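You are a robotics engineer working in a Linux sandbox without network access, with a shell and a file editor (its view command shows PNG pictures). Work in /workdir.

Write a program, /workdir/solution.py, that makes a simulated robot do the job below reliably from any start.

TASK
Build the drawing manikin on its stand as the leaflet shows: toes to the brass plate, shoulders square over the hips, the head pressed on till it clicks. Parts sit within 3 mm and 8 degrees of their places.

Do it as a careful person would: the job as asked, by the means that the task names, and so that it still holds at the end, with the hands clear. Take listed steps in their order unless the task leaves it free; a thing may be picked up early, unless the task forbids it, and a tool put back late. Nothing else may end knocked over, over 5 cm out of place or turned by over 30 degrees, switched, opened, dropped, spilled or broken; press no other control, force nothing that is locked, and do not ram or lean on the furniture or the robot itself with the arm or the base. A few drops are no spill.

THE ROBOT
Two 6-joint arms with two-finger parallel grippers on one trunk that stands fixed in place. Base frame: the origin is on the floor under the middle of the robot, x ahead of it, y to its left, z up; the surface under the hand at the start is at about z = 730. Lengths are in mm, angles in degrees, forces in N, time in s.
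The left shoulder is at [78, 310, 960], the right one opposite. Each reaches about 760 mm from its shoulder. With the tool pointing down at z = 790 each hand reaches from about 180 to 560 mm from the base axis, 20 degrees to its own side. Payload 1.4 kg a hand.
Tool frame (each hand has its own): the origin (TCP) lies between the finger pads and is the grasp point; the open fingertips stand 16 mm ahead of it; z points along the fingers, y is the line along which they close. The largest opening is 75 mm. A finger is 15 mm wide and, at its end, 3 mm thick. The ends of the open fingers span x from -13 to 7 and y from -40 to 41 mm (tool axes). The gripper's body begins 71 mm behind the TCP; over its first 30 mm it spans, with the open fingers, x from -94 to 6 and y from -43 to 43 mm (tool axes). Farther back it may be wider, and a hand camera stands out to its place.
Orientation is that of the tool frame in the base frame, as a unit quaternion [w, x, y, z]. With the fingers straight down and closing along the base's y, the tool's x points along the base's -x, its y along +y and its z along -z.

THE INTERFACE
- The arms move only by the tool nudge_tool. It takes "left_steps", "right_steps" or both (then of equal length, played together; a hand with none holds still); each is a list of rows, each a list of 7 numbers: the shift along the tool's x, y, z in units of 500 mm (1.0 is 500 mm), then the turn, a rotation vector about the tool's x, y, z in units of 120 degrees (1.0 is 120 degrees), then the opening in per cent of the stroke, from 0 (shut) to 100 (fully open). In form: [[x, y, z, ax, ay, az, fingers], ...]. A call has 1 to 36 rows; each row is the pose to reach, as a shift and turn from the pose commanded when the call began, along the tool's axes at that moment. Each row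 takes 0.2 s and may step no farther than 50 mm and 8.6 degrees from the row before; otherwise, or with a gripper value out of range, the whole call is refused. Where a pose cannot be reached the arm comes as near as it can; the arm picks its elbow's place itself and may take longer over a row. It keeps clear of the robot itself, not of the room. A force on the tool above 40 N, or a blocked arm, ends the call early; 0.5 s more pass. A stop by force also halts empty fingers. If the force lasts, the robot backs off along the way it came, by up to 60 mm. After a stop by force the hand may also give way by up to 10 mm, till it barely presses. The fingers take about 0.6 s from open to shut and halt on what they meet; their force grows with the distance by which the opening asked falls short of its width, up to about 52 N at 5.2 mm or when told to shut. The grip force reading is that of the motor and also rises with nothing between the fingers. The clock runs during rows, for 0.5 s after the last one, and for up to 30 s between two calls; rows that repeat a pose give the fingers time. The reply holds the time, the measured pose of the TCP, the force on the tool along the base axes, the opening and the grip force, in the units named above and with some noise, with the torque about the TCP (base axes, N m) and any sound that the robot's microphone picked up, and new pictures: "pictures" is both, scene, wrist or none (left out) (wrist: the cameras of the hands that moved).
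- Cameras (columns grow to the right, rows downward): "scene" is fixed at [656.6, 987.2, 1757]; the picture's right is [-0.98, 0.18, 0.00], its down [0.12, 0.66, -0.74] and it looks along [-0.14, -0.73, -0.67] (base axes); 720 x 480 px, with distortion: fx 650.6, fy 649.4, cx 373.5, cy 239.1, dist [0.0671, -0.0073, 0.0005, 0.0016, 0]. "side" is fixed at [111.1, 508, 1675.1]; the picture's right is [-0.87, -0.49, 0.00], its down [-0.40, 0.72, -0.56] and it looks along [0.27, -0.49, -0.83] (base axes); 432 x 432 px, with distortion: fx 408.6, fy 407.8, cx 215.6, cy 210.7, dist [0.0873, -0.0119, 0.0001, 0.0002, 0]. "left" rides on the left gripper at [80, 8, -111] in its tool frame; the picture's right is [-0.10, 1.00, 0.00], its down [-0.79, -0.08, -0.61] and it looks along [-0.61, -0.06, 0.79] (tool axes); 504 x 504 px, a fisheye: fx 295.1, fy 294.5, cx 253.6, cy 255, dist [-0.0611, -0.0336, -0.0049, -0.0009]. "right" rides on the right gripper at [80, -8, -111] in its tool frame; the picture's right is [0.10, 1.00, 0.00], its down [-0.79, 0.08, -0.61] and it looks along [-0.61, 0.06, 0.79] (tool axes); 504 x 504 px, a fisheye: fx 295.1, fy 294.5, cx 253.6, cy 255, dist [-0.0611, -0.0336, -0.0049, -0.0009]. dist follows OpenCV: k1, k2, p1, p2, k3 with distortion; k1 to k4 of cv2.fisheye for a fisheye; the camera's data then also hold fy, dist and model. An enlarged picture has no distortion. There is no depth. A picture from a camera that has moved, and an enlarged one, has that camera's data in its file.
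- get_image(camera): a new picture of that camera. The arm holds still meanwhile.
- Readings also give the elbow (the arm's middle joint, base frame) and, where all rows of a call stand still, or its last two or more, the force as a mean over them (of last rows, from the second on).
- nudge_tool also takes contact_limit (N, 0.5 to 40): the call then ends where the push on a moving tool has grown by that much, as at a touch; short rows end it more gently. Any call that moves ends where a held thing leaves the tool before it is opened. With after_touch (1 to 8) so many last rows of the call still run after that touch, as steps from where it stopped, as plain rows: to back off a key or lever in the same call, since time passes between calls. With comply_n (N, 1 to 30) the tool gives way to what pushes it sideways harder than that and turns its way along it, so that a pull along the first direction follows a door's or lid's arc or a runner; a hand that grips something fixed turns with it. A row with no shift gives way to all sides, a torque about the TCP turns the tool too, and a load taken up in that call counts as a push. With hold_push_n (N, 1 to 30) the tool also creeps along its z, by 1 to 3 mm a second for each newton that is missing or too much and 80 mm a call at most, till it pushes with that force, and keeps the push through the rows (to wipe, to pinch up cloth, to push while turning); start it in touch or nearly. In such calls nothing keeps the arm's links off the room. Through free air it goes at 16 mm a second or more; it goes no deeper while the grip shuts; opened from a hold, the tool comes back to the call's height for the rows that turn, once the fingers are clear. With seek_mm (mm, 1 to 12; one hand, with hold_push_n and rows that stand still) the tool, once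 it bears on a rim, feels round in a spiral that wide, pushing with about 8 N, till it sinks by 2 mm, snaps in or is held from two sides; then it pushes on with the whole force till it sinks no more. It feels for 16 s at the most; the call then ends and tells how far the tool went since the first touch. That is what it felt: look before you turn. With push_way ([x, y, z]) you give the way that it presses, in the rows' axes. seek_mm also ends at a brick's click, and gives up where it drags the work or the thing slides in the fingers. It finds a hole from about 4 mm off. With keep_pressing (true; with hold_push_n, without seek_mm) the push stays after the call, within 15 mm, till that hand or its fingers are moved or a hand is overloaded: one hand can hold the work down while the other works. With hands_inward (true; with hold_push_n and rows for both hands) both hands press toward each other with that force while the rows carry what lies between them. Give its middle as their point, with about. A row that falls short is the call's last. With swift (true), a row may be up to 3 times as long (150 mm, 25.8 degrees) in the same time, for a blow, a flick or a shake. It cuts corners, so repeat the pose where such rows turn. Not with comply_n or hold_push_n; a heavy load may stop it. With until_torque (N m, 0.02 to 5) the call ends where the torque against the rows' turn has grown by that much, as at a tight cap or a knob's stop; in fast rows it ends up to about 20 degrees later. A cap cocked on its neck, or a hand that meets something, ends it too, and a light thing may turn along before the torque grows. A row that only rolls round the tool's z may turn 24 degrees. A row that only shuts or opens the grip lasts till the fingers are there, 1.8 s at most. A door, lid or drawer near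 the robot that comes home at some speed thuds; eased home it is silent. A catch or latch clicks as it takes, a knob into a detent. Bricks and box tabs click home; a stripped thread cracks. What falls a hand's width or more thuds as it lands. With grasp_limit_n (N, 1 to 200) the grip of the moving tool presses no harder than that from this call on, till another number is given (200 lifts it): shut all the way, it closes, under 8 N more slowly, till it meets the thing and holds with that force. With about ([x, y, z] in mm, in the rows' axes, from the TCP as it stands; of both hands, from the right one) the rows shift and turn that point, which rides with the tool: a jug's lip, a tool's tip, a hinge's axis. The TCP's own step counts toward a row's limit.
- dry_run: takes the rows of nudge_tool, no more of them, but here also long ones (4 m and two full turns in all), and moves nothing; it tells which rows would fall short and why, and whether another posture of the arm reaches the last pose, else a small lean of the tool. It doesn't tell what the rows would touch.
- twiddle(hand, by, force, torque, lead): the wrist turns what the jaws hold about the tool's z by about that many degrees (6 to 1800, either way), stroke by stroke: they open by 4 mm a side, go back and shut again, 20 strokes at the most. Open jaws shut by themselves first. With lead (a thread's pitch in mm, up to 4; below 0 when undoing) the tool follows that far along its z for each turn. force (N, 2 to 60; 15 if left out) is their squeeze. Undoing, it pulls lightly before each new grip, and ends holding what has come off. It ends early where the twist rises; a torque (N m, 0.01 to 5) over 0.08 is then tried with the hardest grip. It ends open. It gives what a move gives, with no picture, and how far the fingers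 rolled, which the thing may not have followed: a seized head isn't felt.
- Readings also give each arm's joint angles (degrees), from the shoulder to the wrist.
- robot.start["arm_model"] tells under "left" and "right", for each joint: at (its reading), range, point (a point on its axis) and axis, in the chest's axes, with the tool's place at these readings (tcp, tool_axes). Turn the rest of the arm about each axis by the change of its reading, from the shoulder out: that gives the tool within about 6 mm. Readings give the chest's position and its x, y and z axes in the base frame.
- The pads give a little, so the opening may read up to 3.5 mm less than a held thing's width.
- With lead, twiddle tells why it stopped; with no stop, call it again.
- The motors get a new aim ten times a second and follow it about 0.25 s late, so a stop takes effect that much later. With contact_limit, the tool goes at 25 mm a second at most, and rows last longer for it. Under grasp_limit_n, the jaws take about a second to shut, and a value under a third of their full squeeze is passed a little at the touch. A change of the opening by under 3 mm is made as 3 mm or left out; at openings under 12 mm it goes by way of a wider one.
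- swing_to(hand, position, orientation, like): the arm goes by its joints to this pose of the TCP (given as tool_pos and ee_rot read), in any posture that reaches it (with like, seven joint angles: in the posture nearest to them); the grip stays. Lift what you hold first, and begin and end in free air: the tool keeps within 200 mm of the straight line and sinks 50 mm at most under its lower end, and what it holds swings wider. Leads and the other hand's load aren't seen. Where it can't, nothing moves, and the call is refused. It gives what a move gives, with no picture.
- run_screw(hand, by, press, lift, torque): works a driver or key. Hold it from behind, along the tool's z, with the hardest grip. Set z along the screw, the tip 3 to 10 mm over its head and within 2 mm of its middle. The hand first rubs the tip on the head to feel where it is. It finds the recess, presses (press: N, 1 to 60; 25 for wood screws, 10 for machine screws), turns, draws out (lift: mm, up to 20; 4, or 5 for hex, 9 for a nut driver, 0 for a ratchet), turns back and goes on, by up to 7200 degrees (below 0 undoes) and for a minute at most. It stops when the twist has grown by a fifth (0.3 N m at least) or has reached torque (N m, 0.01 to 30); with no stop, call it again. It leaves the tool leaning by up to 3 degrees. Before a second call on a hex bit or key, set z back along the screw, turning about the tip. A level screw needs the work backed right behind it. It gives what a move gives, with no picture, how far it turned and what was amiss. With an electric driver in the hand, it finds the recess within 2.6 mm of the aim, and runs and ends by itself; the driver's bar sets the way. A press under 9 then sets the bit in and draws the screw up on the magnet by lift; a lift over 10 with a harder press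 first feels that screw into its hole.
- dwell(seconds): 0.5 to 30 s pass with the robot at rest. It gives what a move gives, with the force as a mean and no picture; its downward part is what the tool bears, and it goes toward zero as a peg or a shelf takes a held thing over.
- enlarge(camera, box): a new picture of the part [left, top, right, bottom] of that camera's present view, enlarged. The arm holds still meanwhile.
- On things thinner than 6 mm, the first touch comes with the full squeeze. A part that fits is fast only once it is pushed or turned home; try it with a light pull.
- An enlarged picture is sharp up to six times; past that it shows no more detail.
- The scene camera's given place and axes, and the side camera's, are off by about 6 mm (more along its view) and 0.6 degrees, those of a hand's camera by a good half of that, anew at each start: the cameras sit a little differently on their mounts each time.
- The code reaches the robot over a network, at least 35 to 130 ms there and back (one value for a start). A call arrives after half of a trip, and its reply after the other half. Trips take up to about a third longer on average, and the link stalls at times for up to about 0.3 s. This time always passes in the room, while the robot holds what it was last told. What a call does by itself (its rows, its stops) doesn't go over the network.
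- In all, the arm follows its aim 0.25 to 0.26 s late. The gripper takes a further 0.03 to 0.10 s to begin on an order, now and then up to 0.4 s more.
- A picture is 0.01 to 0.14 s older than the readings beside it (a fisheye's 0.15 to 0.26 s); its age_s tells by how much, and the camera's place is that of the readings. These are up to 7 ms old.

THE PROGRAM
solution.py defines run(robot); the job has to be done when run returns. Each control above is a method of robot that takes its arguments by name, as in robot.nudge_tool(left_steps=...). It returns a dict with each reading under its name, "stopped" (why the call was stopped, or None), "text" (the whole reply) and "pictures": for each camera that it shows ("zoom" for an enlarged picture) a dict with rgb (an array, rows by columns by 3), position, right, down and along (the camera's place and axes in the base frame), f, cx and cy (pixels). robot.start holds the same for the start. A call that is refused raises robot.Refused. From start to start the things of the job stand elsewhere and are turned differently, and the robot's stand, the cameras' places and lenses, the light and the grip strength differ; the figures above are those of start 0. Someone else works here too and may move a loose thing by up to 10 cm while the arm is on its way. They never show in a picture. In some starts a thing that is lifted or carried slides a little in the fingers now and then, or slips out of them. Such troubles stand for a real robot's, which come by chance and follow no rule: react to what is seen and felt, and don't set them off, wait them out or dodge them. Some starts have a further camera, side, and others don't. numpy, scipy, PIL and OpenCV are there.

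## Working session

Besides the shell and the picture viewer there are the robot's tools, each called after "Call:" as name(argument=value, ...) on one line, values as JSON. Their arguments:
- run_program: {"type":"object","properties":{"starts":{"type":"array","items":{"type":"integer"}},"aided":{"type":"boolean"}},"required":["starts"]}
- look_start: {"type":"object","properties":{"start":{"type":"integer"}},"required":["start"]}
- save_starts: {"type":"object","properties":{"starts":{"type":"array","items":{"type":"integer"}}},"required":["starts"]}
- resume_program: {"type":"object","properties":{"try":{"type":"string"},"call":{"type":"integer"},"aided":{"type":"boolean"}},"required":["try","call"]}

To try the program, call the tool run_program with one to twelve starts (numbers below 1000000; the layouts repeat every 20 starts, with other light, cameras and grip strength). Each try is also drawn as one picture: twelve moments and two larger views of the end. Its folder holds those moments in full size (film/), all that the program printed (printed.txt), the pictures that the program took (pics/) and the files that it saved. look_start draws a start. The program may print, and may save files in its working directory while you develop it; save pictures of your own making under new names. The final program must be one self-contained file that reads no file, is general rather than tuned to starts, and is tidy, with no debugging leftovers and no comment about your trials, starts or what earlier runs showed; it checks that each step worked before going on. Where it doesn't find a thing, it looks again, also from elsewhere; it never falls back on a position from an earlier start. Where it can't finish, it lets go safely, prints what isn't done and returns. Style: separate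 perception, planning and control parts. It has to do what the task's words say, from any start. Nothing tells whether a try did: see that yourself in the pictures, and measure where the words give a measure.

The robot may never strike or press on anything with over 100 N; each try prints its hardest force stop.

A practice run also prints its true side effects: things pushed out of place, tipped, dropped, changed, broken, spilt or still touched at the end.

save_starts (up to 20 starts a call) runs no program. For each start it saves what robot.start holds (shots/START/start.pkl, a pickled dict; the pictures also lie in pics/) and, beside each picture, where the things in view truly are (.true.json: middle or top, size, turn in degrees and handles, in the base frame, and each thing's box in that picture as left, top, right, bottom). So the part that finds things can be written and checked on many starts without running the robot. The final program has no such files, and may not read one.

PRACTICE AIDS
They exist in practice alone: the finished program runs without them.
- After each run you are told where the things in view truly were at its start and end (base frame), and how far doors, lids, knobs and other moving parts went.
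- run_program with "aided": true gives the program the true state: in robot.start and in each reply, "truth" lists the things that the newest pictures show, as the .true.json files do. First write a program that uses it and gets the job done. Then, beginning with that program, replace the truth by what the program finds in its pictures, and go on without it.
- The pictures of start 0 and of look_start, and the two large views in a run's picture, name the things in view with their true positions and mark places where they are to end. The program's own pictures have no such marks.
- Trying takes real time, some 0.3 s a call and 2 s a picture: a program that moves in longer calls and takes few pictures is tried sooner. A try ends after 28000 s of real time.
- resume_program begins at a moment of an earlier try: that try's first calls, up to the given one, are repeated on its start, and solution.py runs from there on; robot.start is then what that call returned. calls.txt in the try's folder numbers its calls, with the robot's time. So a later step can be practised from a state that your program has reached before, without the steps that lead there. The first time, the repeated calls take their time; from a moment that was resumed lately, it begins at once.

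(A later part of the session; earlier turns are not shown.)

View /workdir/v/all_scene.png

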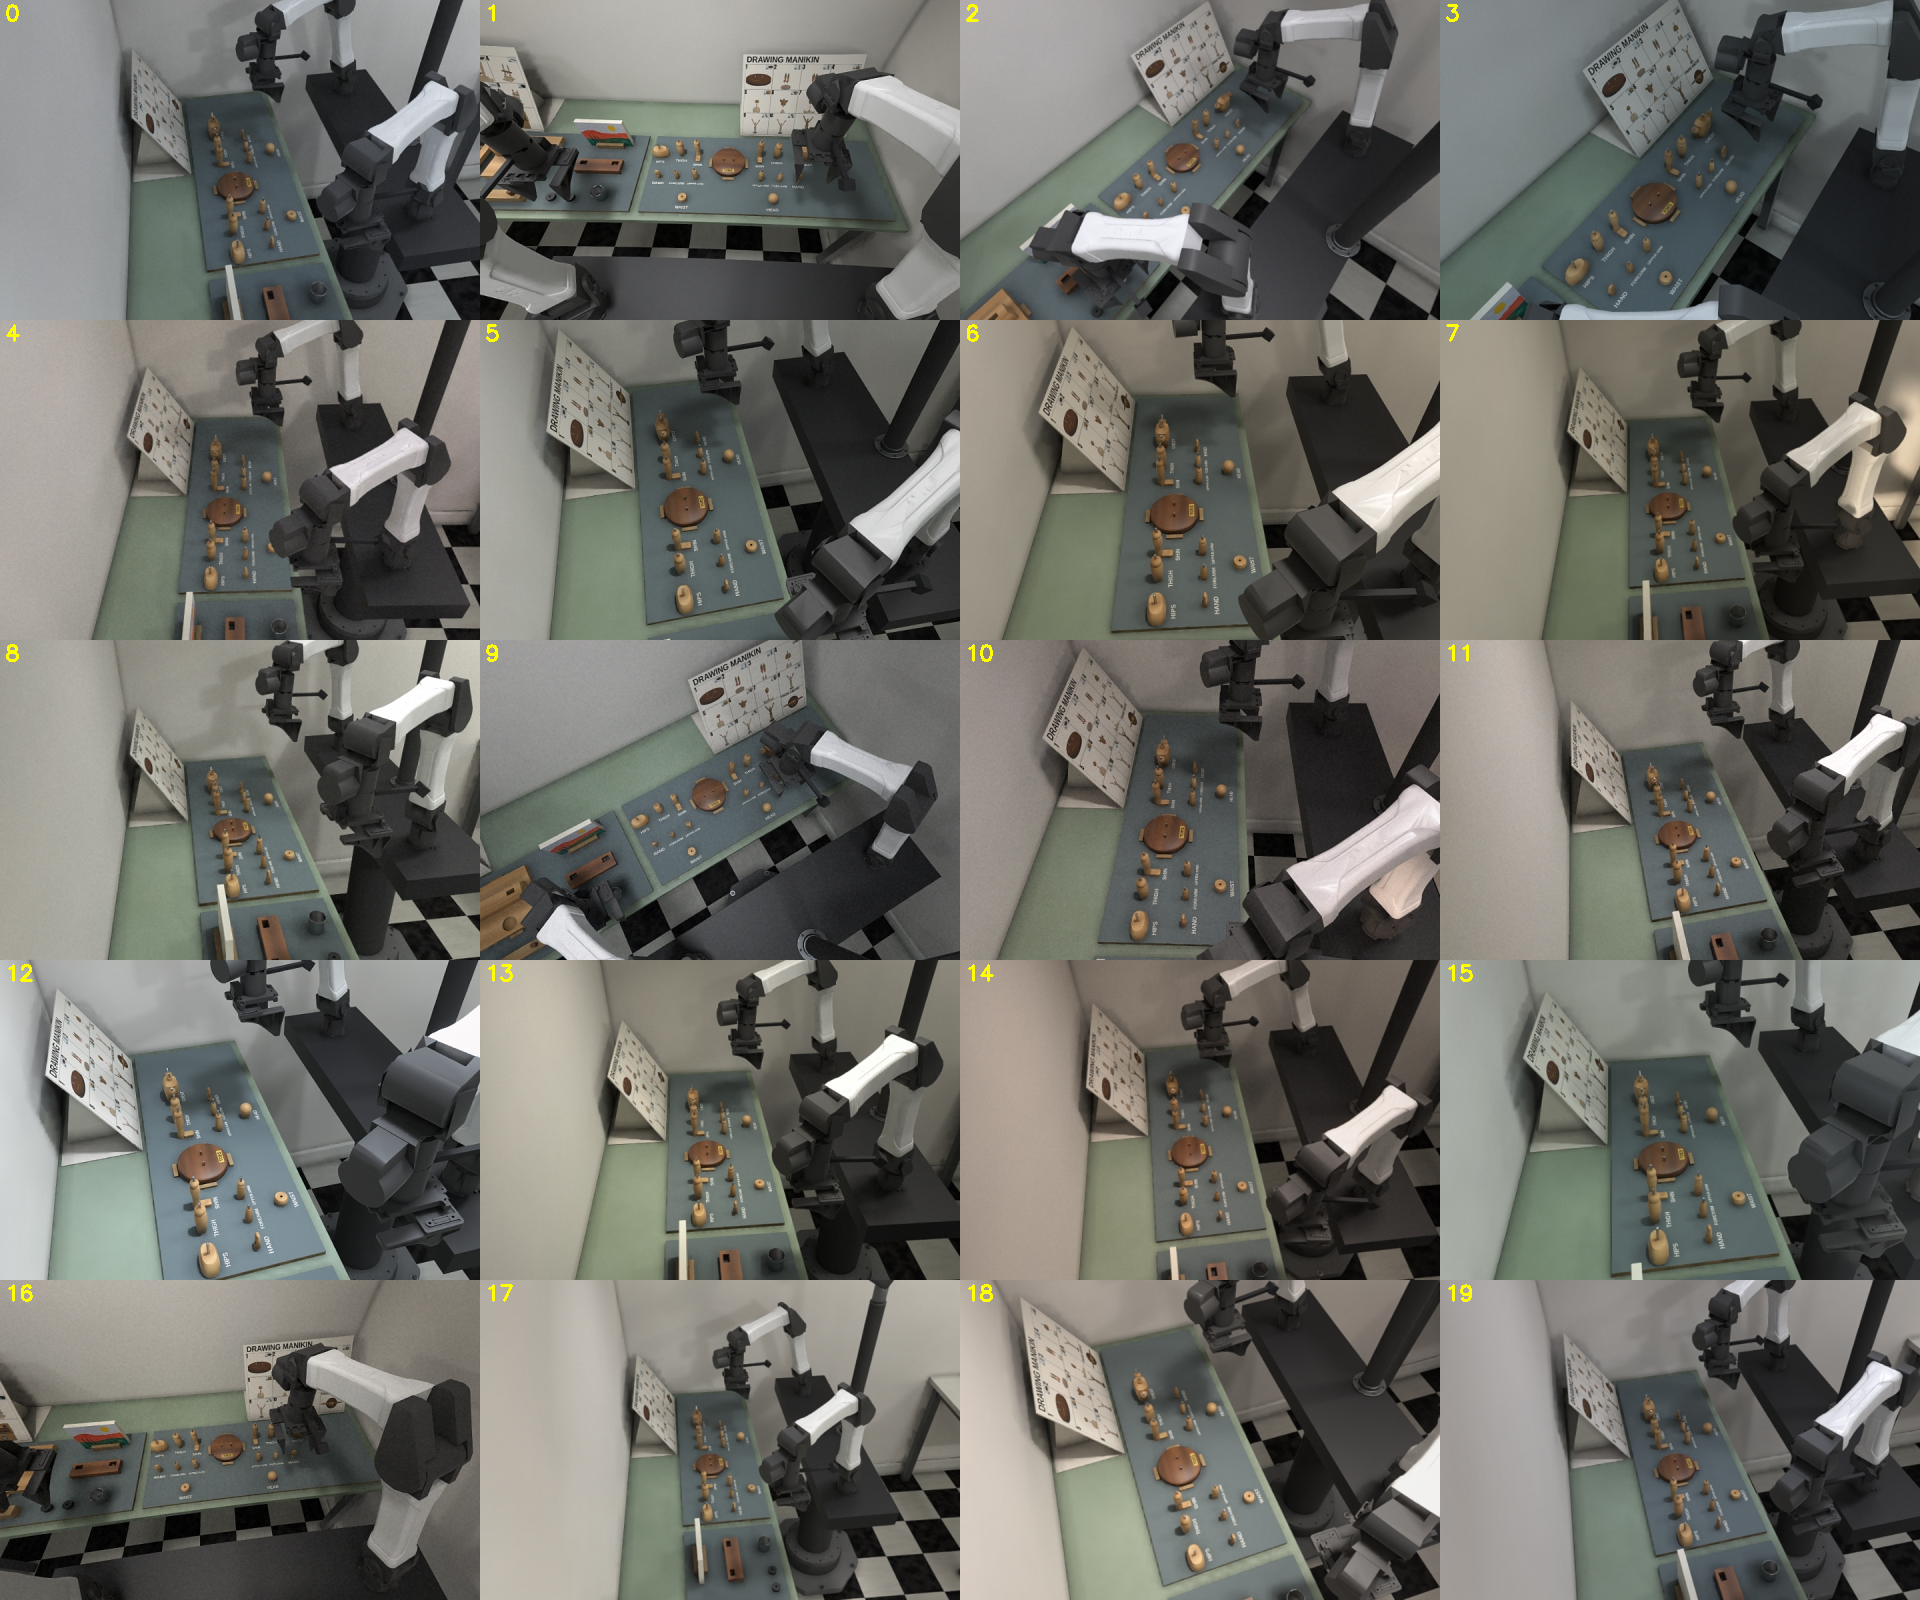

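```bash
cd /workdir; cat > solution.py <<'EOF'
import numpy as np, cv2
def save(name, r):
    p = r['pictures']['zoom']
    cv2.imwrite(name+'.png', p['rgb'][:,:,::-1])
    print(name, {k:(v if k!='rgb' else v.shape) for k,v in p.items()})
    print(r['text'])
def run(robot):
    save('z_leaf', robot.enlarge(camera='scene', box=[385,70,590,210]))
    save('z_stand', robot.enlarge(camera='scene', box=[325,205,425,285]))
    save('z_left', robot.enlarge(camera='scene', box=[245,195,355,275]))
    save('z_right', robot.enlarge(camera='scene', box=[400,195,510,275]))
    save('z_leaf2', robot.enlarge(camera='side', box=[0,0,432,432]))
EOF
```

```text
(no output)
```

Call:
run_program(starts=[1])

```text
start 1: the program ran to its end; ended at 0 s after 5 calls; force stops 0; side effects: none; picture: runs/002_start1/film.png
truly, at the start (base frame, mm): manikin shin middle [544.0, 136.0, 792.0], turned -90.0 degrees; manikin thigh middle [555.0, 199.0, 788.0], turned -90.0 degrees; manikin upper arm middle [455.0, 136.0, 776.0], turned -90.0 degrees; manikin forearm middle [455.0, 201.0, 770.0], turned -90.0 degrees; manikin hand middle [455.0, 266.0, 764.0], turned -90.0 degrees; manikin shin middle [544.0, -94.0, 792.0], turned -90.0 degrees; manikin thigh middle [555.0, -157.0, 788.0], turned -90.0 degrees; manikin upper arm middle [455.0, -94.0, 776.0], turned -90.0 degrees; manikin forearm middle [455.0, -159.0, 770.0], turned -90.0 degrees; manikin hand middle [455.0, -224.0, 764.0], turned -90.0 degrees; manikin hips middle [555.0, 276.0, 777.0], turned -90.0 degrees; manikin waist middle [373.0, 171.0, 751.0], turned -90.0 degrees; manikin chest middle [555.0, -264.0, 785.0], turned -90.0 degrees; manikin head middle [373.0, -129.0, 764.0], turned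 180.0 degrees; rinsing cup middle [375.0, 441.0, 763.0], turned -90.0 degrees; clamp knob middle [365.0, 536.0, 750.0], turned 180.0 degrees
truly, at the end (base frame, mm): manikin shin middle [544.0, 136.0, 792.0], turned -90.0 degrees; manikin thigh middle [555.0, 199.0, 788.0], turned -90.0 degrees; manikin upper arm middle [455.0, 136.0, 776.0], turned -90.0 degrees; manikin forearm middle [455.0, 201.0, 770.0], turned -90.0 degrees; manikin hand middle [455.0, 266.0, 764.0], turned -90.0 degrees; manikin shin middle [544.0, -94.0, 792.0], turned -90.0 degrees; manikin thigh middle [555.0, -157.0, 788.0], turned -90.0 degrees; manikin upper arm middle [455.0, -94.0, 776.0], turned -90.0 degrees; manikin forearm middle [455.0, -159.0, 770.0], turned -90.0 degrees; manikin hand middle [455.0, -224.0, 764.0], turned -90.0 degrees; manikin hips middle [555.0, 276.0, 777.0], turned -90.0 degrees; manikin waist middle [373.0, 171.0, 751.0], turned -90.0 degrees; manikin chest middle [555.0, -264.0, 785.0], turned -90.0 degrees; manikin head middle [373.0, -129.0, 764.0], turned 180.0 degrees; rinsing cup middle [375.0, 441.0, 763.0], turned -90.0 degrees; clamp knob middle [365.0, 536.0, 750.0], turned 180.0 degrees
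z_leaf {'position': array([  29.1,    2.2, 1490.4]), 'right': array([ 0.0296, -0.9996,  0.    ]), 'down': array([-0.8217, -0.0243, -0.5695]), 'along': array([ 0.5692,  0.0169, -0.822 ]), 'f': 1246.3, 'cx': -26.9, 'cy': 581.3, 'age_s': 0.043, 'rgb': (482, 720, 3)}
3.48 times; it has an f, cx and cy of its own
z_stand {'position': array([  29.1,    2.2, 1490.4]), 'right': array([ 0.0297, -0.9996,  0.    ]), 'down': array([-0.8217, -0.0244, -0.5694]), 'along': array([ 0.5692,  0.0169, -0.822 ]), 'f': 2156.5, 'cx': 351.1, 'cy': 205.7, 'age_s': 0.023, 'rgb': (482, 720, 3)}
6.02 times; it has an f, cx and cy of its own
z_left {'position': array([  29.1,    2.2, 1490.4]), 'right': array([ 0.0297, -0.9996,  0.    ]), 'down': array([-0.8217, -0.0244, -0.5695]), 'along': array([ 0.5692,  0.0169, -0.822 ]), 'f': 2156.5, 'cx': 799.9, 'cy': 265.6, 'age_s': 0.013, 'rgb': (482, 720, 3)}
6.02 times; it has an f, cx and cy of its own
z_right {'position': array([  29.1,    2.2, 1490.4]), 'right': array([ 0.0297, -0.9996,  0.    ]), 'down': array([-0.8217, -0.0244, -0.5694]), 'along': array([ 0.5692,  0.0169, -0.822 ]), 'f': 2156.5, 'cx': -126.1, 'cy': 265.6, 'age_s': 0.016, 'rgb': (482, 720, 3)}
6.02 times; it has an f, cx and cy of its own
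z_leaf2 {'position': array([ 528.2,   81.9, 1859. ]), 'right': array([-0.8823,  0.4706,  0.    ]), 'down': array([ 0.4655,  0.8727, -0.1475]), 'along': array([-0.0694, -0.1301, -0.9891]), 'f': 437.6, 'cx': 215.6, 'cy': 210.8, 'age_s': 0.044, 'rgb': (432, 432, 3)}
1.02 times; it has an f, cx and cy of its own
```

```bash
cd /workdir; ls -R runs | head -50; cat runs/002_start1/calls.txt
```

```text
runs:
002_start1

runs/002_start1:
calls.txt
film
film.png
pics
printed.txt
solution.py
z_leaf.png
z_leaf2.png
z_left.png
z_right.png
z_stand.png

runs/002_start1/film:
00_0s.png
01_0s.png
02_0s.png
03_0s.png
04_0s.png
05_0s.png
06_0s.png
07_0s.png
08_0s.png
09_0s.png
10_0s.png
11_0s.png

runs/002_start1/pics:
000_left.json
000_left.png
000_right.json
000_right.png
000_scene.json
000_scene.png
000_side.json
000_side.png
001_zoom.json
001_zoom.png
002_zoom.json
002_zoom.png
003_zoom.json
003_zoom.png
004_zoom.json
004_zoom.png
005_zoom.json
005_zoom.png
1 0.1 s enlarge
2 0.1 s enlarge
3 0.2 s enlarge
4 0.3 s enlarge
5 0.4 s enlarge
```

View /workdir/runs/002_start1/z_leaf.png

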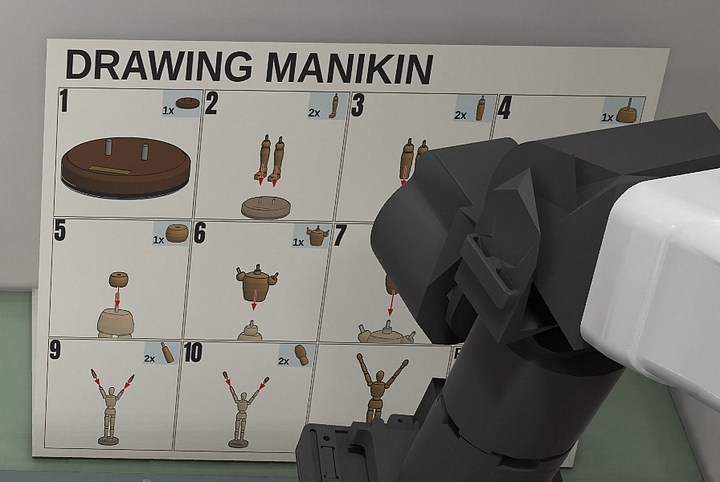

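View /workdir/runs/002_start1/z_stand.png

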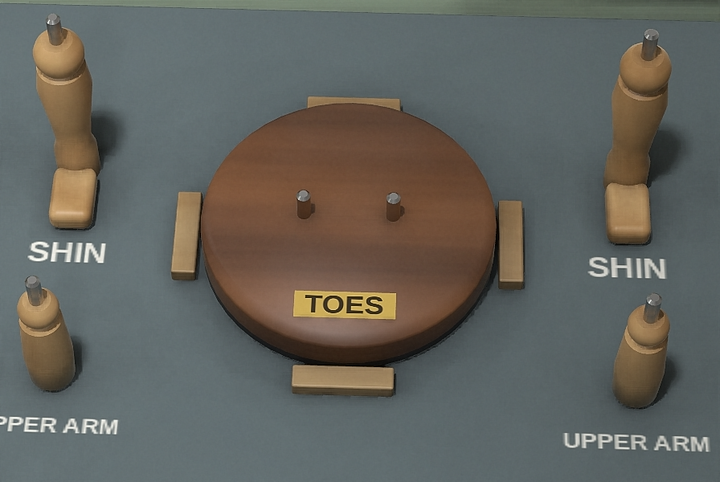

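View /workdir/runs/002_start1/z_left.png

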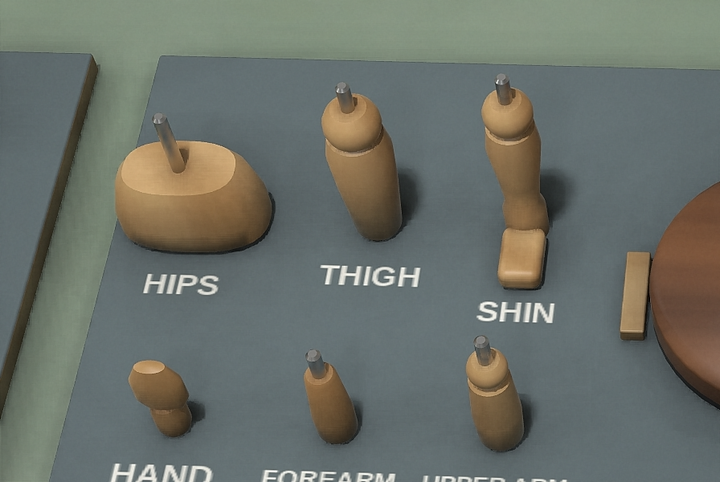

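```bash
cd /workdir; cat > lib0.py <<'EOF'
import numpy as np, cv2, pickle
from scipy.spatial.transform import Rotation as Rot
def q2R(q): return Rot.from_quat([q[1],q[2],q[3],q[0]]).as_matrix()
DOWN=np.array([[-1,0,0],[0,1,0],[0,0,-1.]])
def Rz(a): return Rot.from_euler('z',a,degrees=True).as_matrix()
def Ry(a): return Rot.from_euler('y',a,degrees=True).as_matrix()
def Rx(a): return Rot.from_euler('x',a,degrees=True).as_matrix()
class Arm:
    def __init__(s, robot, side):
        s.robot=robot; s.side=side; s.last=robot.start
        s.p=np.array(robot.start[side+'_tool_pos']); s.R=q2R(robot.start[side+'_ee_rot']); s.g=100
    def meas(s):
        return np.array(s.last[s.side+'_tool_pos']), q2R(s.last[s.side+'_ee_rot'])
    def rows(s,p,R,g,step=30,ast=6,hold=0):
        d=s.R.T@(np.array(p)-s.p); rv=Rot.from_matrix(s.R.T@R).as_rotvec(degrees=True)
        n=int(max(1,np.ceil(np.linalg.norm(d)/step),np.ceil(np.linalg.norm(rv)/ast)))
        rows=[[*(d*k/n/500),*(rv*k/n/120),g] for k in range(1,n+1)]
        rows+= [rows[-1]]*hold
        return [[float(x) for x in r] for r in rows]
    def go(s,p=None,R=None,g=None,step=30,ast=6,hold=0,**kw):
        p=s.p if p is None else np.array(p,float); R=s.R if R is None else R; g=s.g if g is None else g
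        rows=s.rows(p,R,g,step,ast,hold)
        r=s.robot.nudge_tool(**{s.side+'_steps':rows},**kw)
        s.p=p;s.R=R;s.g=g;s.last=r
        mp,mR=s.meas()
        print(s.side,'cmd',p.round(1),'err',(mp-p).round(1),'rot err',Rot.from_matrix(mR@R.T).as_rotvec(degrees=True).round(2),'F',r[s.side+'_wrist_force'],'w',r[s.side+'_gripper_width'],'J',r[s.side+'_joint angles'],r['stopped'])
        return r
def save(name, r, key='zoom'):
    p = r['pictures'][key]
    cv2.imwrite(name+'.png', p['rgb'][:,:,::-1])
    pickle.dump(p,open(name+'.pkl','wb'))
EOF
cat lib0.py > solution.py; cat >> solution.py <<'EOF'
def run(robot):
    A=Arm(robot,'right'); B=Arm(robot,'left')
    r=A.go([250,-430,1000],DOWN)
    print(r['text'])
    for i,(x0,x1) in enumerate([(385,490),(480,585)]):
        for j,(y0,y1) in enumerate([(75,145),(140,210)]):
            save(f'z_leaf{i}{j}', robot.enlarge(camera='scene', box=[x0,y0,x1,y1]))
    save('z_right', robot.enlarge(camera='scene', box=[400,195,510,275]))
    save('z_right2', robot.enlarge(camera='scene', box=[430,195,540,275]))
    save('z_right3', robot.enlarge(camera='scene', box=[400,250,510,330]))
    r=A.go([380,-180,930],DOWN,pictures='wrist')
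    save('w1',r,'right')
    r=robot.enlarge(camera='right', box=[152,152,352,352]);save('w1z',r); print(r['text'], {k:v for k,v in r['pictures']['zoom'].items() if k!='rgb'})
    r=robot.enlarge(camera='right', box=[152,52,352,252]);save('w1z2',r); print(r['text'], {k:v for k,v in r['pictures']['zoom'].items() if k!='rgb'})
    r=robot.enlarge(camera='right', box=[352,152,452,252]);save('w1z3',r); print(r['text'], {k:v for k,v in r['pictures']['zoom'].items() if k!='rgb'})
    r=A.go([380,-180,930],Rz(180)@DOWN@np.eye(3),pictures='wrist') if False else None
    print(robot.dry_run(right_steps=A.rows([400,-180,850],Ry(-90)@DOWN,100,step=1000,ast=1000)))
EOF
```

```text
(no output)
```

Call:
run_program(starts=[1])

```text
start 1: the program ran to its end; ended at 6 s after 13 calls; force stops 0; side effects: none; picture: runs/003_start1/film.png
truly, at the start (base frame, mm): manikin shin middle [544.0, 136.0, 792.0], turned -90.0 degrees; manikin thigh middle [555.0, 199.0, 788.0], turned -90.0 degrees; manikin upper arm middle [455.0, 136.0, 776.0], turned -90.0 degrees; manikin forearm middle [455.0, 201.0, 770.0], turned -90.0 degrees; manikin hand middle [455.0, 266.0, 764.0], turned -90.0 degrees; manikin shin middle [544.0, -94.0, 792.0], turned -90.0 degrees; manikin thigh middle [555.0, -157.0, 788.0], turned -90.0 degrees; manikin upper arm middle [455.0, -94.0, 776.0], turned -90.0 degrees; manikin forearm middle [455.0, -159.0, 770.0], turned -90.0 degrees; manikin hand middle [455.0, -224.0, 764.0], turned -90.0 degrees; manikin hips middle [555.0, 276.0, 777.0], turned -90.0 degrees; manikin waist middle [373.0, 171.0, 751.0], turned -90.0 degrees; manikin chest middle [555.0, -264.0, 785.0], turned -90.0 degrees; manikin head middle [373.0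, -129.0, 764.0], turned 180.0 degrees; rinsing cup middle [375.0, 441.0, 763.0], turned -90.0 degrees; clamp knob middle [365.0, 536.0, 750.0], turned 180.0 degrees
truly, at the end (base frame, mm): manikin shin middle [544.0, 136.0, 792.0], turned -90.0 degrees; manikin thigh middle [555.0, 199.0, 788.0], turned -90.0 degrees; manikin upper arm middle [455.0, 136.0, 776.0], turned -90.0 degrees; manikin forearm middle [455.0, 201.0, 770.0], turned -90.0 degrees; manikin hand middle [455.0, 266.0, 764.0], turned -90.0 degrees; manikin shin middle [544.0, -94.0, 792.0], turned -90.0 degrees; manikin thigh middle [555.0, -157.0, 788.0], turned -90.0 degrees; manikin upper arm middle [455.0, -94.0, 776.0], turned -90.0 degrees; manikin forearm middle [455.0, -159.0, 770.0], turned -90.0 degrees; manikin hand middle [455.0, -224.0, 764.0], turned -90.0 degrees; manikin hips middle [555.0, 276.0, 777.0], turned -90.0 degrees; manikin waist middle [373.0, 171.0, 751.0], turned -90.0 degrees; manikin chest middle [555.0, -264.0, 785.0], turned -90.0 degrees; manikin head middle [373.0, -129.0, 764.0], turned 180.0 degrees; rinsing cup middle [375.0, 441.0, 763.0], turned -90.0 degrees; manikin parts board middle [485.0, -99.0, 741.0], turned -90.0 degrees
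right cmd [ 250. -430. 1000.] err [ 1.1  3.5 -7. ] rot err [ 0.57  0.57 -1.6 ] F [-0.6, 1.4, -3.1] w 75.1 J [-28.7, -0.3, 0.0, 102.0, 79.0, 89.7, -27.0] None
time_s: 2.4
left_tool_pos: [272.9, 440.8, 956.9]
left_ee_rot: [-0.015, -0.007, 1.0, 0.001]
left_wrist_force: [-0.1, 0.5, 1.0]
left_ft_torque: [-0.01, 0.0, -0.03]
left_gripper_width: 75.1
left_finger_force: 0.1
left_joint angles: [-28.3, 6.2, 0.0, 103.7, 71.6, 90.9, -27.5]
left_elbow: [102.9, 323.1, 1221.9]
right_tool_pos: [251.1, -426.5, 993.0]
right_ee_rot: [-0.005, 0.014, 1.0, 0.005]
right_wrist_force: [-0.6, 1.4, -3.1]
right_ft_torque: [0.0, -0.1, -0.04]
right_gripper_width: 75.1
right_finger_force: 0.0
right_joint angles: [-28.7, -0.3, 0.0, 102.0, 79.0, 89.7, -27.0]
right_elbow: [76.0, -309.0, 1223.9]
right joints allow a turn about the tool's z of: [160.0, -90.0]
chest position: [-0.0, -0.0, 959.9]
chest axes: [[1.0, 0.0, 0.0], [0.0, 1.0, 0.0], [0.0, 0.0, 1.0]]
head pan, tilt: [1.7, 55.3]
right cmd [ 380. -180.  930.] err [-8.4 -1.6  3.3] rot err [0.57 0.8  1.37] F [-5.6, -2.3, -1.0] w 75.1 J [18.2, 23.9, 0.0, 86.3, 70.4, 89.2, 16.8] None
2.27 times; it has an f, cx and cy of its own {'position': array([ 293.3, -192.7, 1047.1]), 'right': array([-0.1155,  0.9932,  0.0117]), 'down': array([0.7948, 0.0854, 0.6009]), 'along': array([ 0.5957,  0.0787, -0.7993]), 'f': 669.8, 'cx': 256.3, 'cy': 260.1, 'age_s': 0.185}
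1.81 times; it has an f, cx and cy of its own {'position': array([ 293.3, -192.3, 1047.2]), 'right': array([-0.1126,  0.9936,  0.0118]), 'down': array([0.7949, 0.083 , 0.601 ]), 'along': array([ 0.5962,  0.077 , -0.7991]), 'f': 533.9, 'cx': 256.5, 'cy': 509.1, 'age_s': 0.209}
3.01 times; it has an f, cx and cy of its own {'position': array([ 293.3, -192.1, 1047.2]), 'right': array([-0.1112,  0.9937,  0.0118]), 'down': array([0.795 , 0.0819, 0.601 ]), 'along': array([ 0.5963,  0.0762, -0.7991]), 'f': 888.5, 'cx': -310.3, 'cy': 468.3, 'age_s': 0.179}
{'stopped': None, 'text': 'right hand would fall short: row 1 (row 1: joint 4 at its end (1 is at the shoulder); short by 11.0 mm and 10.0 degrees; no clear posture reaches the last pose from here; it does with the tool turned by [0.0, 11.0, -11.0] degrees about the base axes)', 'right hand would fall short': 'row 1 (row 1: joint 4 at its end (1 is at the shoulder); short by 11.0 mm and 10.0 degrees; no clear posture reaches the last pose from here; it does with the tool turned by [0.0, 11.0, -11.0] degrees about the base axes)', 'pictures': {}}
```

```bash
cd /workdir/runs/003_start1; python3 -c "
import cv2,numpy as np
R=lambda n:cv2.imread(n+'.png')
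cv2.imwrite('/workdir/v/a.png',np.vstack([np.hstack([R('z_leaf00'),R('z_leaf10')]),np.hstack([R('z_leaf01'),R('z_leaf11')])]))
cv2.imwrite('/workdir/v/b.png',np.vstack([np.hstack([R('z_right'),R('z_right2')])]))
cv2.imwrite('/workdir/v/c.png',np.vstack([np.hstack([R('w1'),R('w1z')]),np.hstack([R('w1z2'),R('w1z3')])]))
"
```

```text
(no output)
```

View /workdir/v/a.png

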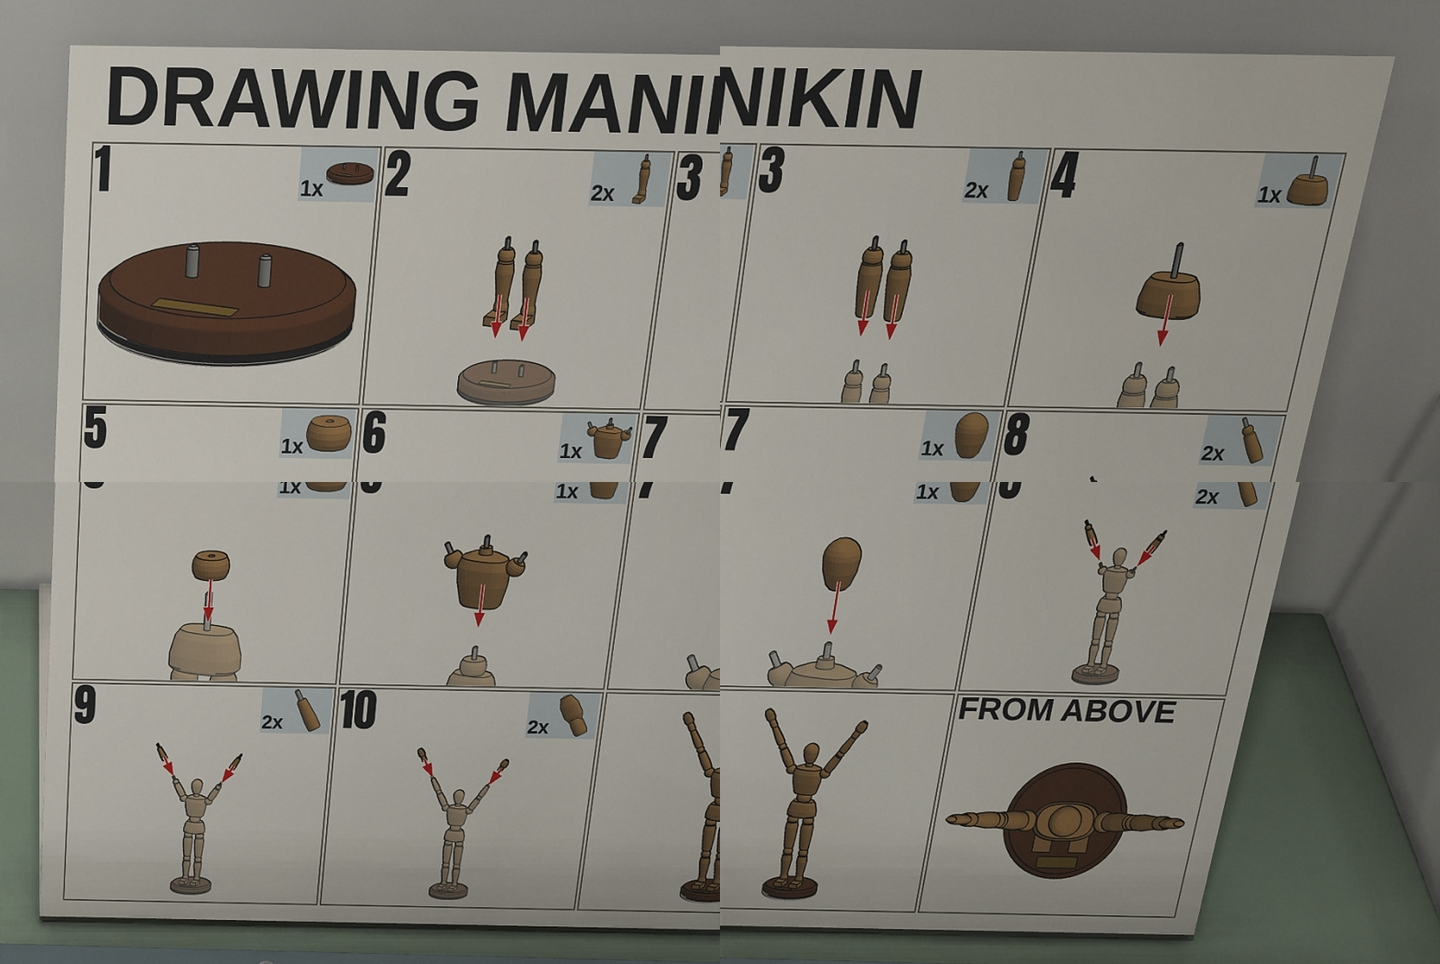

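View /workdir/v/b.png

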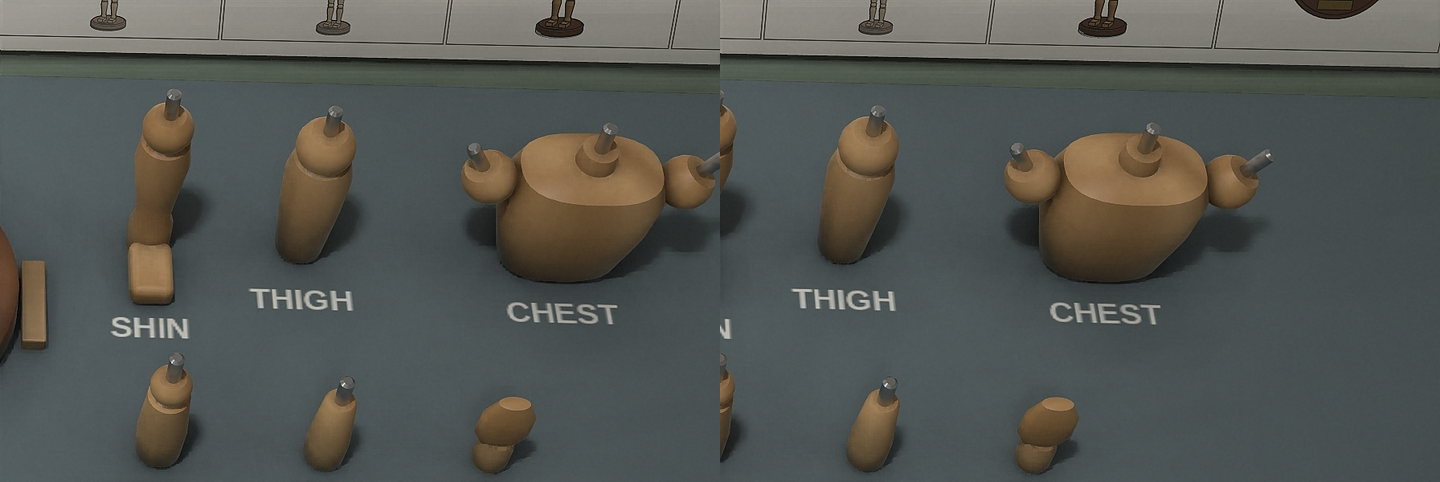

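View /workdir/v/c.png

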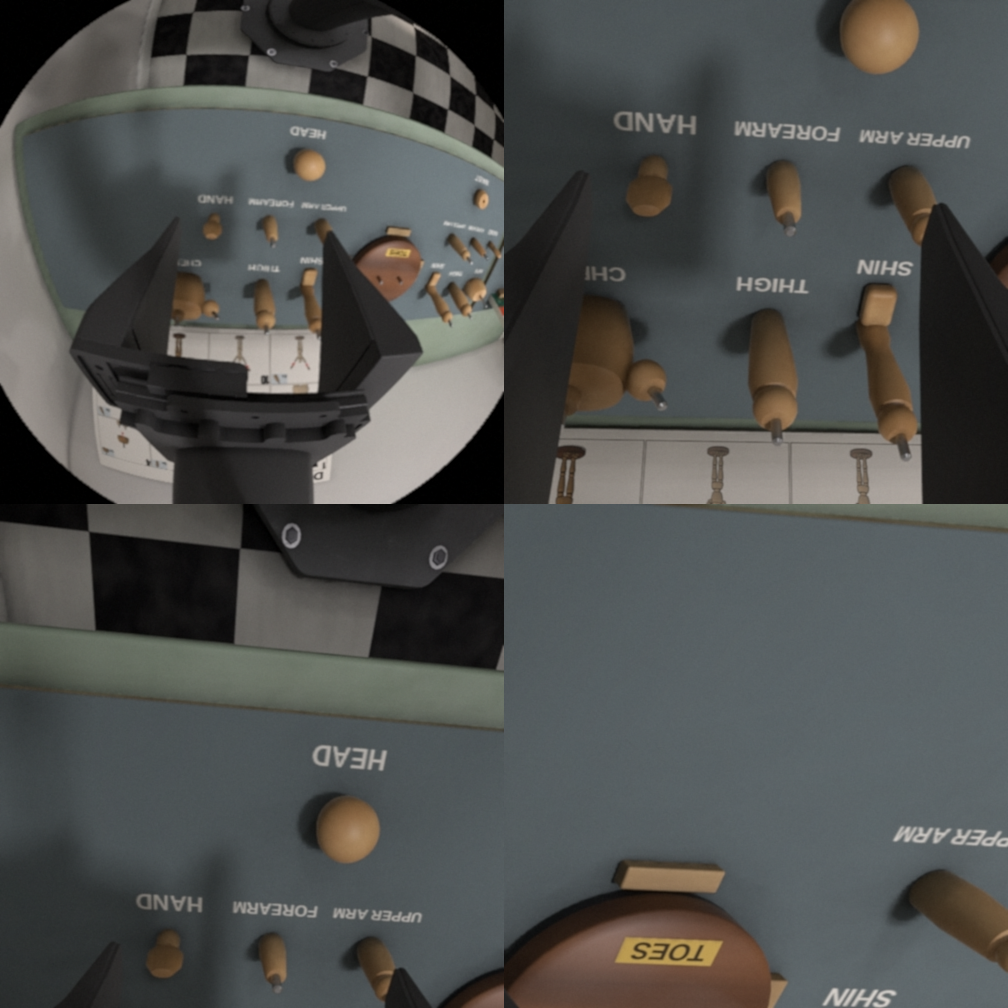

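```bash
cd /workdir; cat > kin0.py <<'EOF'
import numpy as np
from scipy.spatial.transform import Rotation as Rot
def rodr(v):
    a=np.linalg.norm(v)
    if a<1e-12: return np.eye(3)
    k=v/a; K=np.array([[0,-k[2],k[1]],[k[2],0,-k[0]],[-k[1],k[0],0]])
    return np.eye(3)+np.sin(a)*K+(1-np.cos(a))*K@K
IDX=[0,1,3,4,5,6]
class Kin:
    def __init__(s,start,side):
        m=start['arm_model'][side]
        s.at=np.array(m['at'])[IDX]; s.rng=np.array(m['range'])[IDX]
        C=np.array(start['chest axes']).T; c=np.array(start['chest position'])
        s.pt=np.array(m['point'])[IDX]@C.T+c; s.ax=np.array(m['axis'])[IDX]@C.T
        s.ax/=np.linalg.norm(s.ax,axis=1)[:,None]
        s.tcp=C@np.array(m['tcp'])+c; s.R0=Rot.from_matrix(C@np.array(m['tool_axes']).T).as_matrix()
    def fk(s,q,jac=False):
        R=np.eye(3); t=np.zeros(3); P=[];A=[]
        for i in range(6):
            P.append(R@s.pt[i]+t); A.append(R@s.ax[i])
            r=rodr(s.ax[i]*np.radians(q[i]-s.at[i]))
            t=t+R@(s.pt[i]-r@s.pt[i]); R=R@r
        p=R@s.tcp+t; Rt=R@s.R0
        if not jac: return p,Rt
        P=np.array(P);A=np.array(A)
        J=np.vstack([np.cross(A,p-P).T*np.pi/180,A.T])
        return p,Rt,J,P,A
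    def ik(s,p,R,q0,it=60,w=4.):
        q=np.array(q0,float)
        W=np.array([1,1,1,w,w,w])
        for _ in range(it):
            pp,RR,J,_,_=s.fk(q,True)
            e=np.r_[p-pp,Rot.from_matrix(R@RR.T).as_rotvec(degrees=True)]*W
            if np.abs(e).max()<1e-3: break
            J=J*W[:,None]
            dq=np.linalg.solve(J.T@J+1e-2*np.eye(6),J.T@e)
            q=np.clip(q+dq*min(1,15/np.abs(dq).max()),s.rng[:,0],s.rng[:,1])
        return q,np.linalg.norm(e)
EOF
python3 -c "
import pickle,numpy as np
from kin0 import *
from lib0 import *
np.set_printoptions(precision=2,suppress=True,linewidth=200)
for i in range(4):
  s=pickle.load(open(f'shots/{i}/start.pkl','rb'))
  for side in ['left','right']:
    k=Kin(s,side)
    p,R,J,P,A=k.fk(np.array([0,0,0,0,90,0]),True)
    if i<2: print(side,p,R.T.ravel(),'\n',np.hstack([P,A]))
    else: print(side,p)
s=pickle.load(open(f'shots/1/start.pkl','rb'));k=Kin(s,'right')
print(k.fk([-28.7, -0.3,  102.0, 79.0, 89.7, -27.0]))
print(k.fk([18.2, 23.9, 86.3, 70.4, 89.2, 16.8]))
for side,sg in [('left',1),('right',-1)]:
  k=Kin(s,side)
  for z in [790,830,920,980,1030,1080,1150]:
    for yaw in [0,-sg*35]:
      out=[]
      for pit in [0,15,30,45,60,75,90]:
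        q,e=k.ik(np.array([500,21,z]),Rz(yaw)@Ry(-pit)@DOWN,k.at)
        out.append(f'{pit}:'+('X' if e>1 else str(q.round(0).astype(int).tolist()).replace(' ','')))
      print(side,z,yaw,' '.join(out))
"
```

```text
left [  64.05  300.03 1709.23] [ 1. -0. -0.  0.  1. -0.  0.  0.  1.] 
 [[  60.02  299.98  919.      0.      0.     -1.  ]
 [  80.02  299.93  959.9     0.      1.      0.  ]
 [  80.    299.93 1223.89    0.      1.     -0.  ]
 [  19.99  299.91 1468.93    0.      1.      0.  ]
 [ -19.48  299.97 1542.9    -1.      0.      0.  ]
 [  20.02  300.03 1578.27   -0.     -0.     -1.  ]]
right [  63.86 -300.03 1709.12] [ 1. -0. -0.  0.  1.  0.  0. -0.  1.] 
 [[  59.78 -300.02  919.      0.      0.      1.  ]
 [  79.77 -300.01  959.9     0.      1.      0.  ]
 [  79.81 -300.01 1223.89    0.      1.      0.  ]
 [  19.86 -300.01 1468.85    0.      1.      0.  ]
 [ -19.67 -300.03 1542.77    1.     -0.     -0.  ]
 [  19.82 -299.99 1578.06    0.     -0.      1.  ]]
left [  64.19  299.97 1709.17] [ 1. -0. -0.  0.  1.  0.  0. -0.  1.] 
 [[  60.12  299.98  919.      0.      0.     -1.  ]
 [  80.12  299.97  959.9     0.      1.      0.  ]
 [  80.11  299.99 1223.93    0.      1.     -0.  ]
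 [  20.19  299.93 1468.97    0.      1.     -0.  ]
 [ -19.34  299.99 1542.88   -1.      0.      0.  ]
 [  20.16  299.96 1578.21   -0.      0.     -1.  ]]
right [  63.92 -300.08 1709.2 ] [ 1. -0.  0.  0.  1.  0. -0. -0.  1.] 
 [[  59.88 -300.02  919.      0.      0.      1.  ]
 [  79.87 -300.04  959.9     0.      1.      0.  ]
 [  79.91 -300.03 1223.94    0.      1.     -0.  ]
 [  19.94 -299.99 1468.91    0.      1.     -0.  ]
 [ -19.55 -299.98 1542.94    1.     -0.     -0.  ]
 [  19.91 -300.02 1578.22   -0.     -0.      1.  ]]
left [  64.28  299.94 1709.15]
right [  63.99 -300.08 1709.22]
left [  63.76  299.97 1709.3 ]
right [  63.87 -300.04 1709.29]
(array([ 251.14, -426.68,  993.08]), array([[-1.  ,  0.03, -0.01],
       [ 0.03,  1.  ,  0.01],
       [ 0.01,  0.01, -1.  ]]))
(array([ 371.57, -181.9 ,  933.33]), array([[-1.  , -0.02, -0.01],
       [-0.02,  1.  ,  0.01],
       [ 0.01,  0.01, -1.  ]]))
left 790 0 0:X 15:[32,63,51,53,98,32] 30:[35,50,78,26,107,31] 45:[38,44,97,1,116,29] 60:[41,44,110,-26,125,24] 75:[44,50,117,-57,132,14] 90:X
left 790 -35 0:X 15:[32,62,53,50,89,-3] 30:[32,48,84,19,89,-2] 45:[32,41,104,-10,88,-2] 60:[32,41,119,-40,87,-2] 75:[31,49,126,-70,86,-1] 90:X
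left 830 0 0:X 15:[32,62,45,61,98,32] 30:[35,47,75,33,107,31] 45:[38,39,95,8,116,29] 60:[41,38,110,-20,125,24] 75:[44,43,119,-51,132,14] 90:[46,55,120,-85,136,0]
left 830 -35 0:X 15:[32,60,47,57,89,-3] 30:[32,44,81,25,89,-2] 45:[32,36,102,-3,88,-2] 60:[32,34,118,-32,87,-2] 75:[31,40,128,-63,86,-1] 90:X
left 920 0 0:X 15:X 30:[35,43,61,51,107,31] 45:[38,32,85,25,116,29] 60:[41,26,103,-2,125,24] 75:[44,27,117,-34,132,14] 90:[46,36,124,-70,136,0]
left 920 -35 0:X 15:X 30:[32,39,68,43,89,-2] 45:[32,27,93,14,88,-2] 60:[32,22,112,-14,87,-2] 75:[31,23,126,-44,86,-1] 90:[31,32,133,-75,86,0]
left 980 0 0:X 15:X 30:[35,46,42,67,107,31] 45:[38,30,74,38,116,29] 60:[41,22,95,10,125,24] 75:[44,20,111,-21,132,14] 90:[46,26,122,-57,136,0]
left 980 -35 0:X 15:X 30:[32,41,52,58,89,-2] 45:[32,25,83,27,88,-2] 60:[32,16,105,-1,87,-2] 75:[31,14,121,-30,86,-1] 90:[31,20,131,-61,86,0]
left 1030 0 0:X 15:X 30:X 45:[38,31,60,50,116,29] 60:[41,20,86,21,125,24] 75:[44,16,105,-10,132,14] 90:[46,19,118,-46,136,0]
left 1030 -35 0:X 15:X 30:[32,51,21,78,89,-2] 45:[32,25,71,39,88,-2] 60:[32,14,96,10,87,-2] 75:[31,9,114,-19,86,-1] 90:[31,12,127,-49,86,0]
left 1080 0 0:X 15:X 30:X 45:[38,38,38,66,116,29] 60:[41,21,73,33,125,24] 75:[44,14,96,1,132,14] 90:[46,14,112,-35,136,0]
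left 1080 -35 0:X 15:X 30:X 45:[32,29,54,52,88,-2] 60:[32,14,85,21,87,-2] 75:[31,7,106,-7,86,-1] 90:[31,6,120,-37,86,0]
left 1150 0 0:X 15:X 30:X 45:X 60:[41,28,46,53,125,24] 75:[44,14,79,17,132,14] 90:[46,10,100,-20,136,0]
left 1150 -35 0:X 15:X 30:X 45:X 60:[32,18,63,39,87,-2] 75:[31,7,90,9,86,-1] 90:[31,2,108,-21,86,0]
right 790 0 0:X 15:[36,77,24,67,99,35] 30:[39,57,66,33,108,35] 45:[42,49,87,8,118,33] 60:[45,48,101,-19,128,27] 75:[48,53,109,-50,136,16] 90:[50,65,108,-83,140,0]
right 790 35 0:X 15:[36,73,31,61,90,1] 30:[36,53,74,23,91,1] 45:[36,45,97,-7,91,1] 60:[36,44,112,-36,91,1] 75:[37,51,120,-66,91,0] 90:X
right 830 0 0:X 15:X 30:[39,54,62,40,108,35] 45:[42,45,85,14,118,33] 60:[45,42,100,-13,128,27] 75:[48,46,110,-44,136,16] 90:[50,57,112,-79,140,0]
right 830 35 0:X 15:[36,77,14,74,90,1] 30:[36,50,71,30,91,1] 45:[36,40,95,0,91,1] 60:[36,38,111,-29,91,1] 75:[37,43,121,-59,91,0] 90:[37,54,124,-87,92,0]
right 920 0 0:X 15:X 30:[39,52,44,59,108,35] 45:[42,38,74,31,118,33] 60:[45,32,94,3,128,27] 75:[48,32,108,-28,136,16] 90:[50,40,115,-65,140,0]
right 920 35 0:X 15:X 30:[36,46,56,48,91,1] 45:[36,32,86,17,91,1] 60:[36,26,106,-12,91,1] 75:[37,27,120,-41,91,0] 90:[37,35,127,-71,92,0]
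right 980 0 0:X 15:X 30:X 45:[42,38,61,44,118,33] 60:[45,29,85,16,128,27] 75:[48,26,102,-17,136,16] 90:[50,31,113,-54,140,0]
right 980 35 0:X 15:X 30:[36,51,34,66,91,1] 45:[36,30,75,30,91,1] 60:[36,21,98,1,91,1] 75:[37,19,115,-29,91,0] 90:[37,24,125,-59,92,0]
right 1030 0 0:X 15:X 30:X 45:[42,41,44,58,118,33] 60:[45,28,75,27,128,27] 75:[48,22,96,-6,136,16] 90:[50,25,109,-44,140,0]
right 1030 35 0:X 15:X 30:X 45:[36,32,62,42,91,1] 60:[36,19,89,12,91,1] 75:[37,14,108,-17,91,0] 90:[37,16,121,-47,92,0]
right 1080 0 0:X 15:X 30:X 45:X 60:[45,29,61,39,128,27] 75:[48,21,86,5,136,16] 90:[50,20,103,-33,140,0]
right 1080 35 0:X 15:X 30:X 45:[36,37,41,57,91,1] 60:[36,20,78,23,91,1] 75:[37,12,100,-6,91,0] 90:[37,11,115,-36,92,0]
right 1150 0 0:X 15:X 30:X 45:X 60:X 75:[48,22,68,21,136,16] 90:[50,17,91,-18,140,0]
right 1150 35 0:X 15:X 30:X 45:X 60:[36,25,53,42,91,1] 75:[37,12,84,10,91,0] 90:[37,7,103,-20,92,0]
```

```bash
cd /workdir; cat lib0.py kin0.py > solution.py; cat >> solution.py <<'EOF'
import time
def run(robot):
    np.set_printoptions(precision=2,suppress=True,linewidth=200)
    A=Arm(robot,'right'); k=Kin(robot.start,'right')
    t0=time.time()
    A.go([440,-50,940],Rz(35)@Ry(-45)@DOWN,pictures='none')
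    q0,_=k.ik(A.p,A.R,k.at)
    log=[]
    def rec(r,qc,tag):
        p=np.array(r['right_tool_pos']);R=q2R(r['right_ee_rot'])
        qm=np.array(r['right_joint angles'])[IDX]
        q,_=k.ik(p,R,qm)
        log.append((tag,r['time_s'],qc.copy(),qm,q,p,r['right_wrist_force'],r['right_ft_torque']))
        print(tag,r['time_s'],'cmd',qc-q0,'err',q-qc,'perr',p-k.fk(qc)[0],r['right_wrist_force'])
    def goq(q,tag):
        p,R=k.fk(q)
        rows=A.rows(p,R,100)
        r=robot.nudge_tool(right_steps=rows,pictures='none'); A.p=p;A.R=R
        rec(r,q,tag)
    rec(A.last,q0,'init')
    for d in [0.5,0.5,1,2,4,8,16]:
        rec(robot.dwell(seconds=d),q0,'dw')
    for sg in [1,-1]:
        goq(q0+sg*4,'step')
        for d in [0.5,0.5,1,2,4,8]:
            rec(robot.dwell(seconds=d),q0+sg*4,'dw')
    for a in list(np.arange(-4,0.1,0.25))+list(np.arange(0,-4,-0.25)):
        goq(q0+a,'ramp')
    print(time.time()-t0)
    print(robot.dwell(seconds=0.5)['text'])
    pickle.dump(log,open('log.pkl','wb'))
EOF
```

```text
(no output)
```

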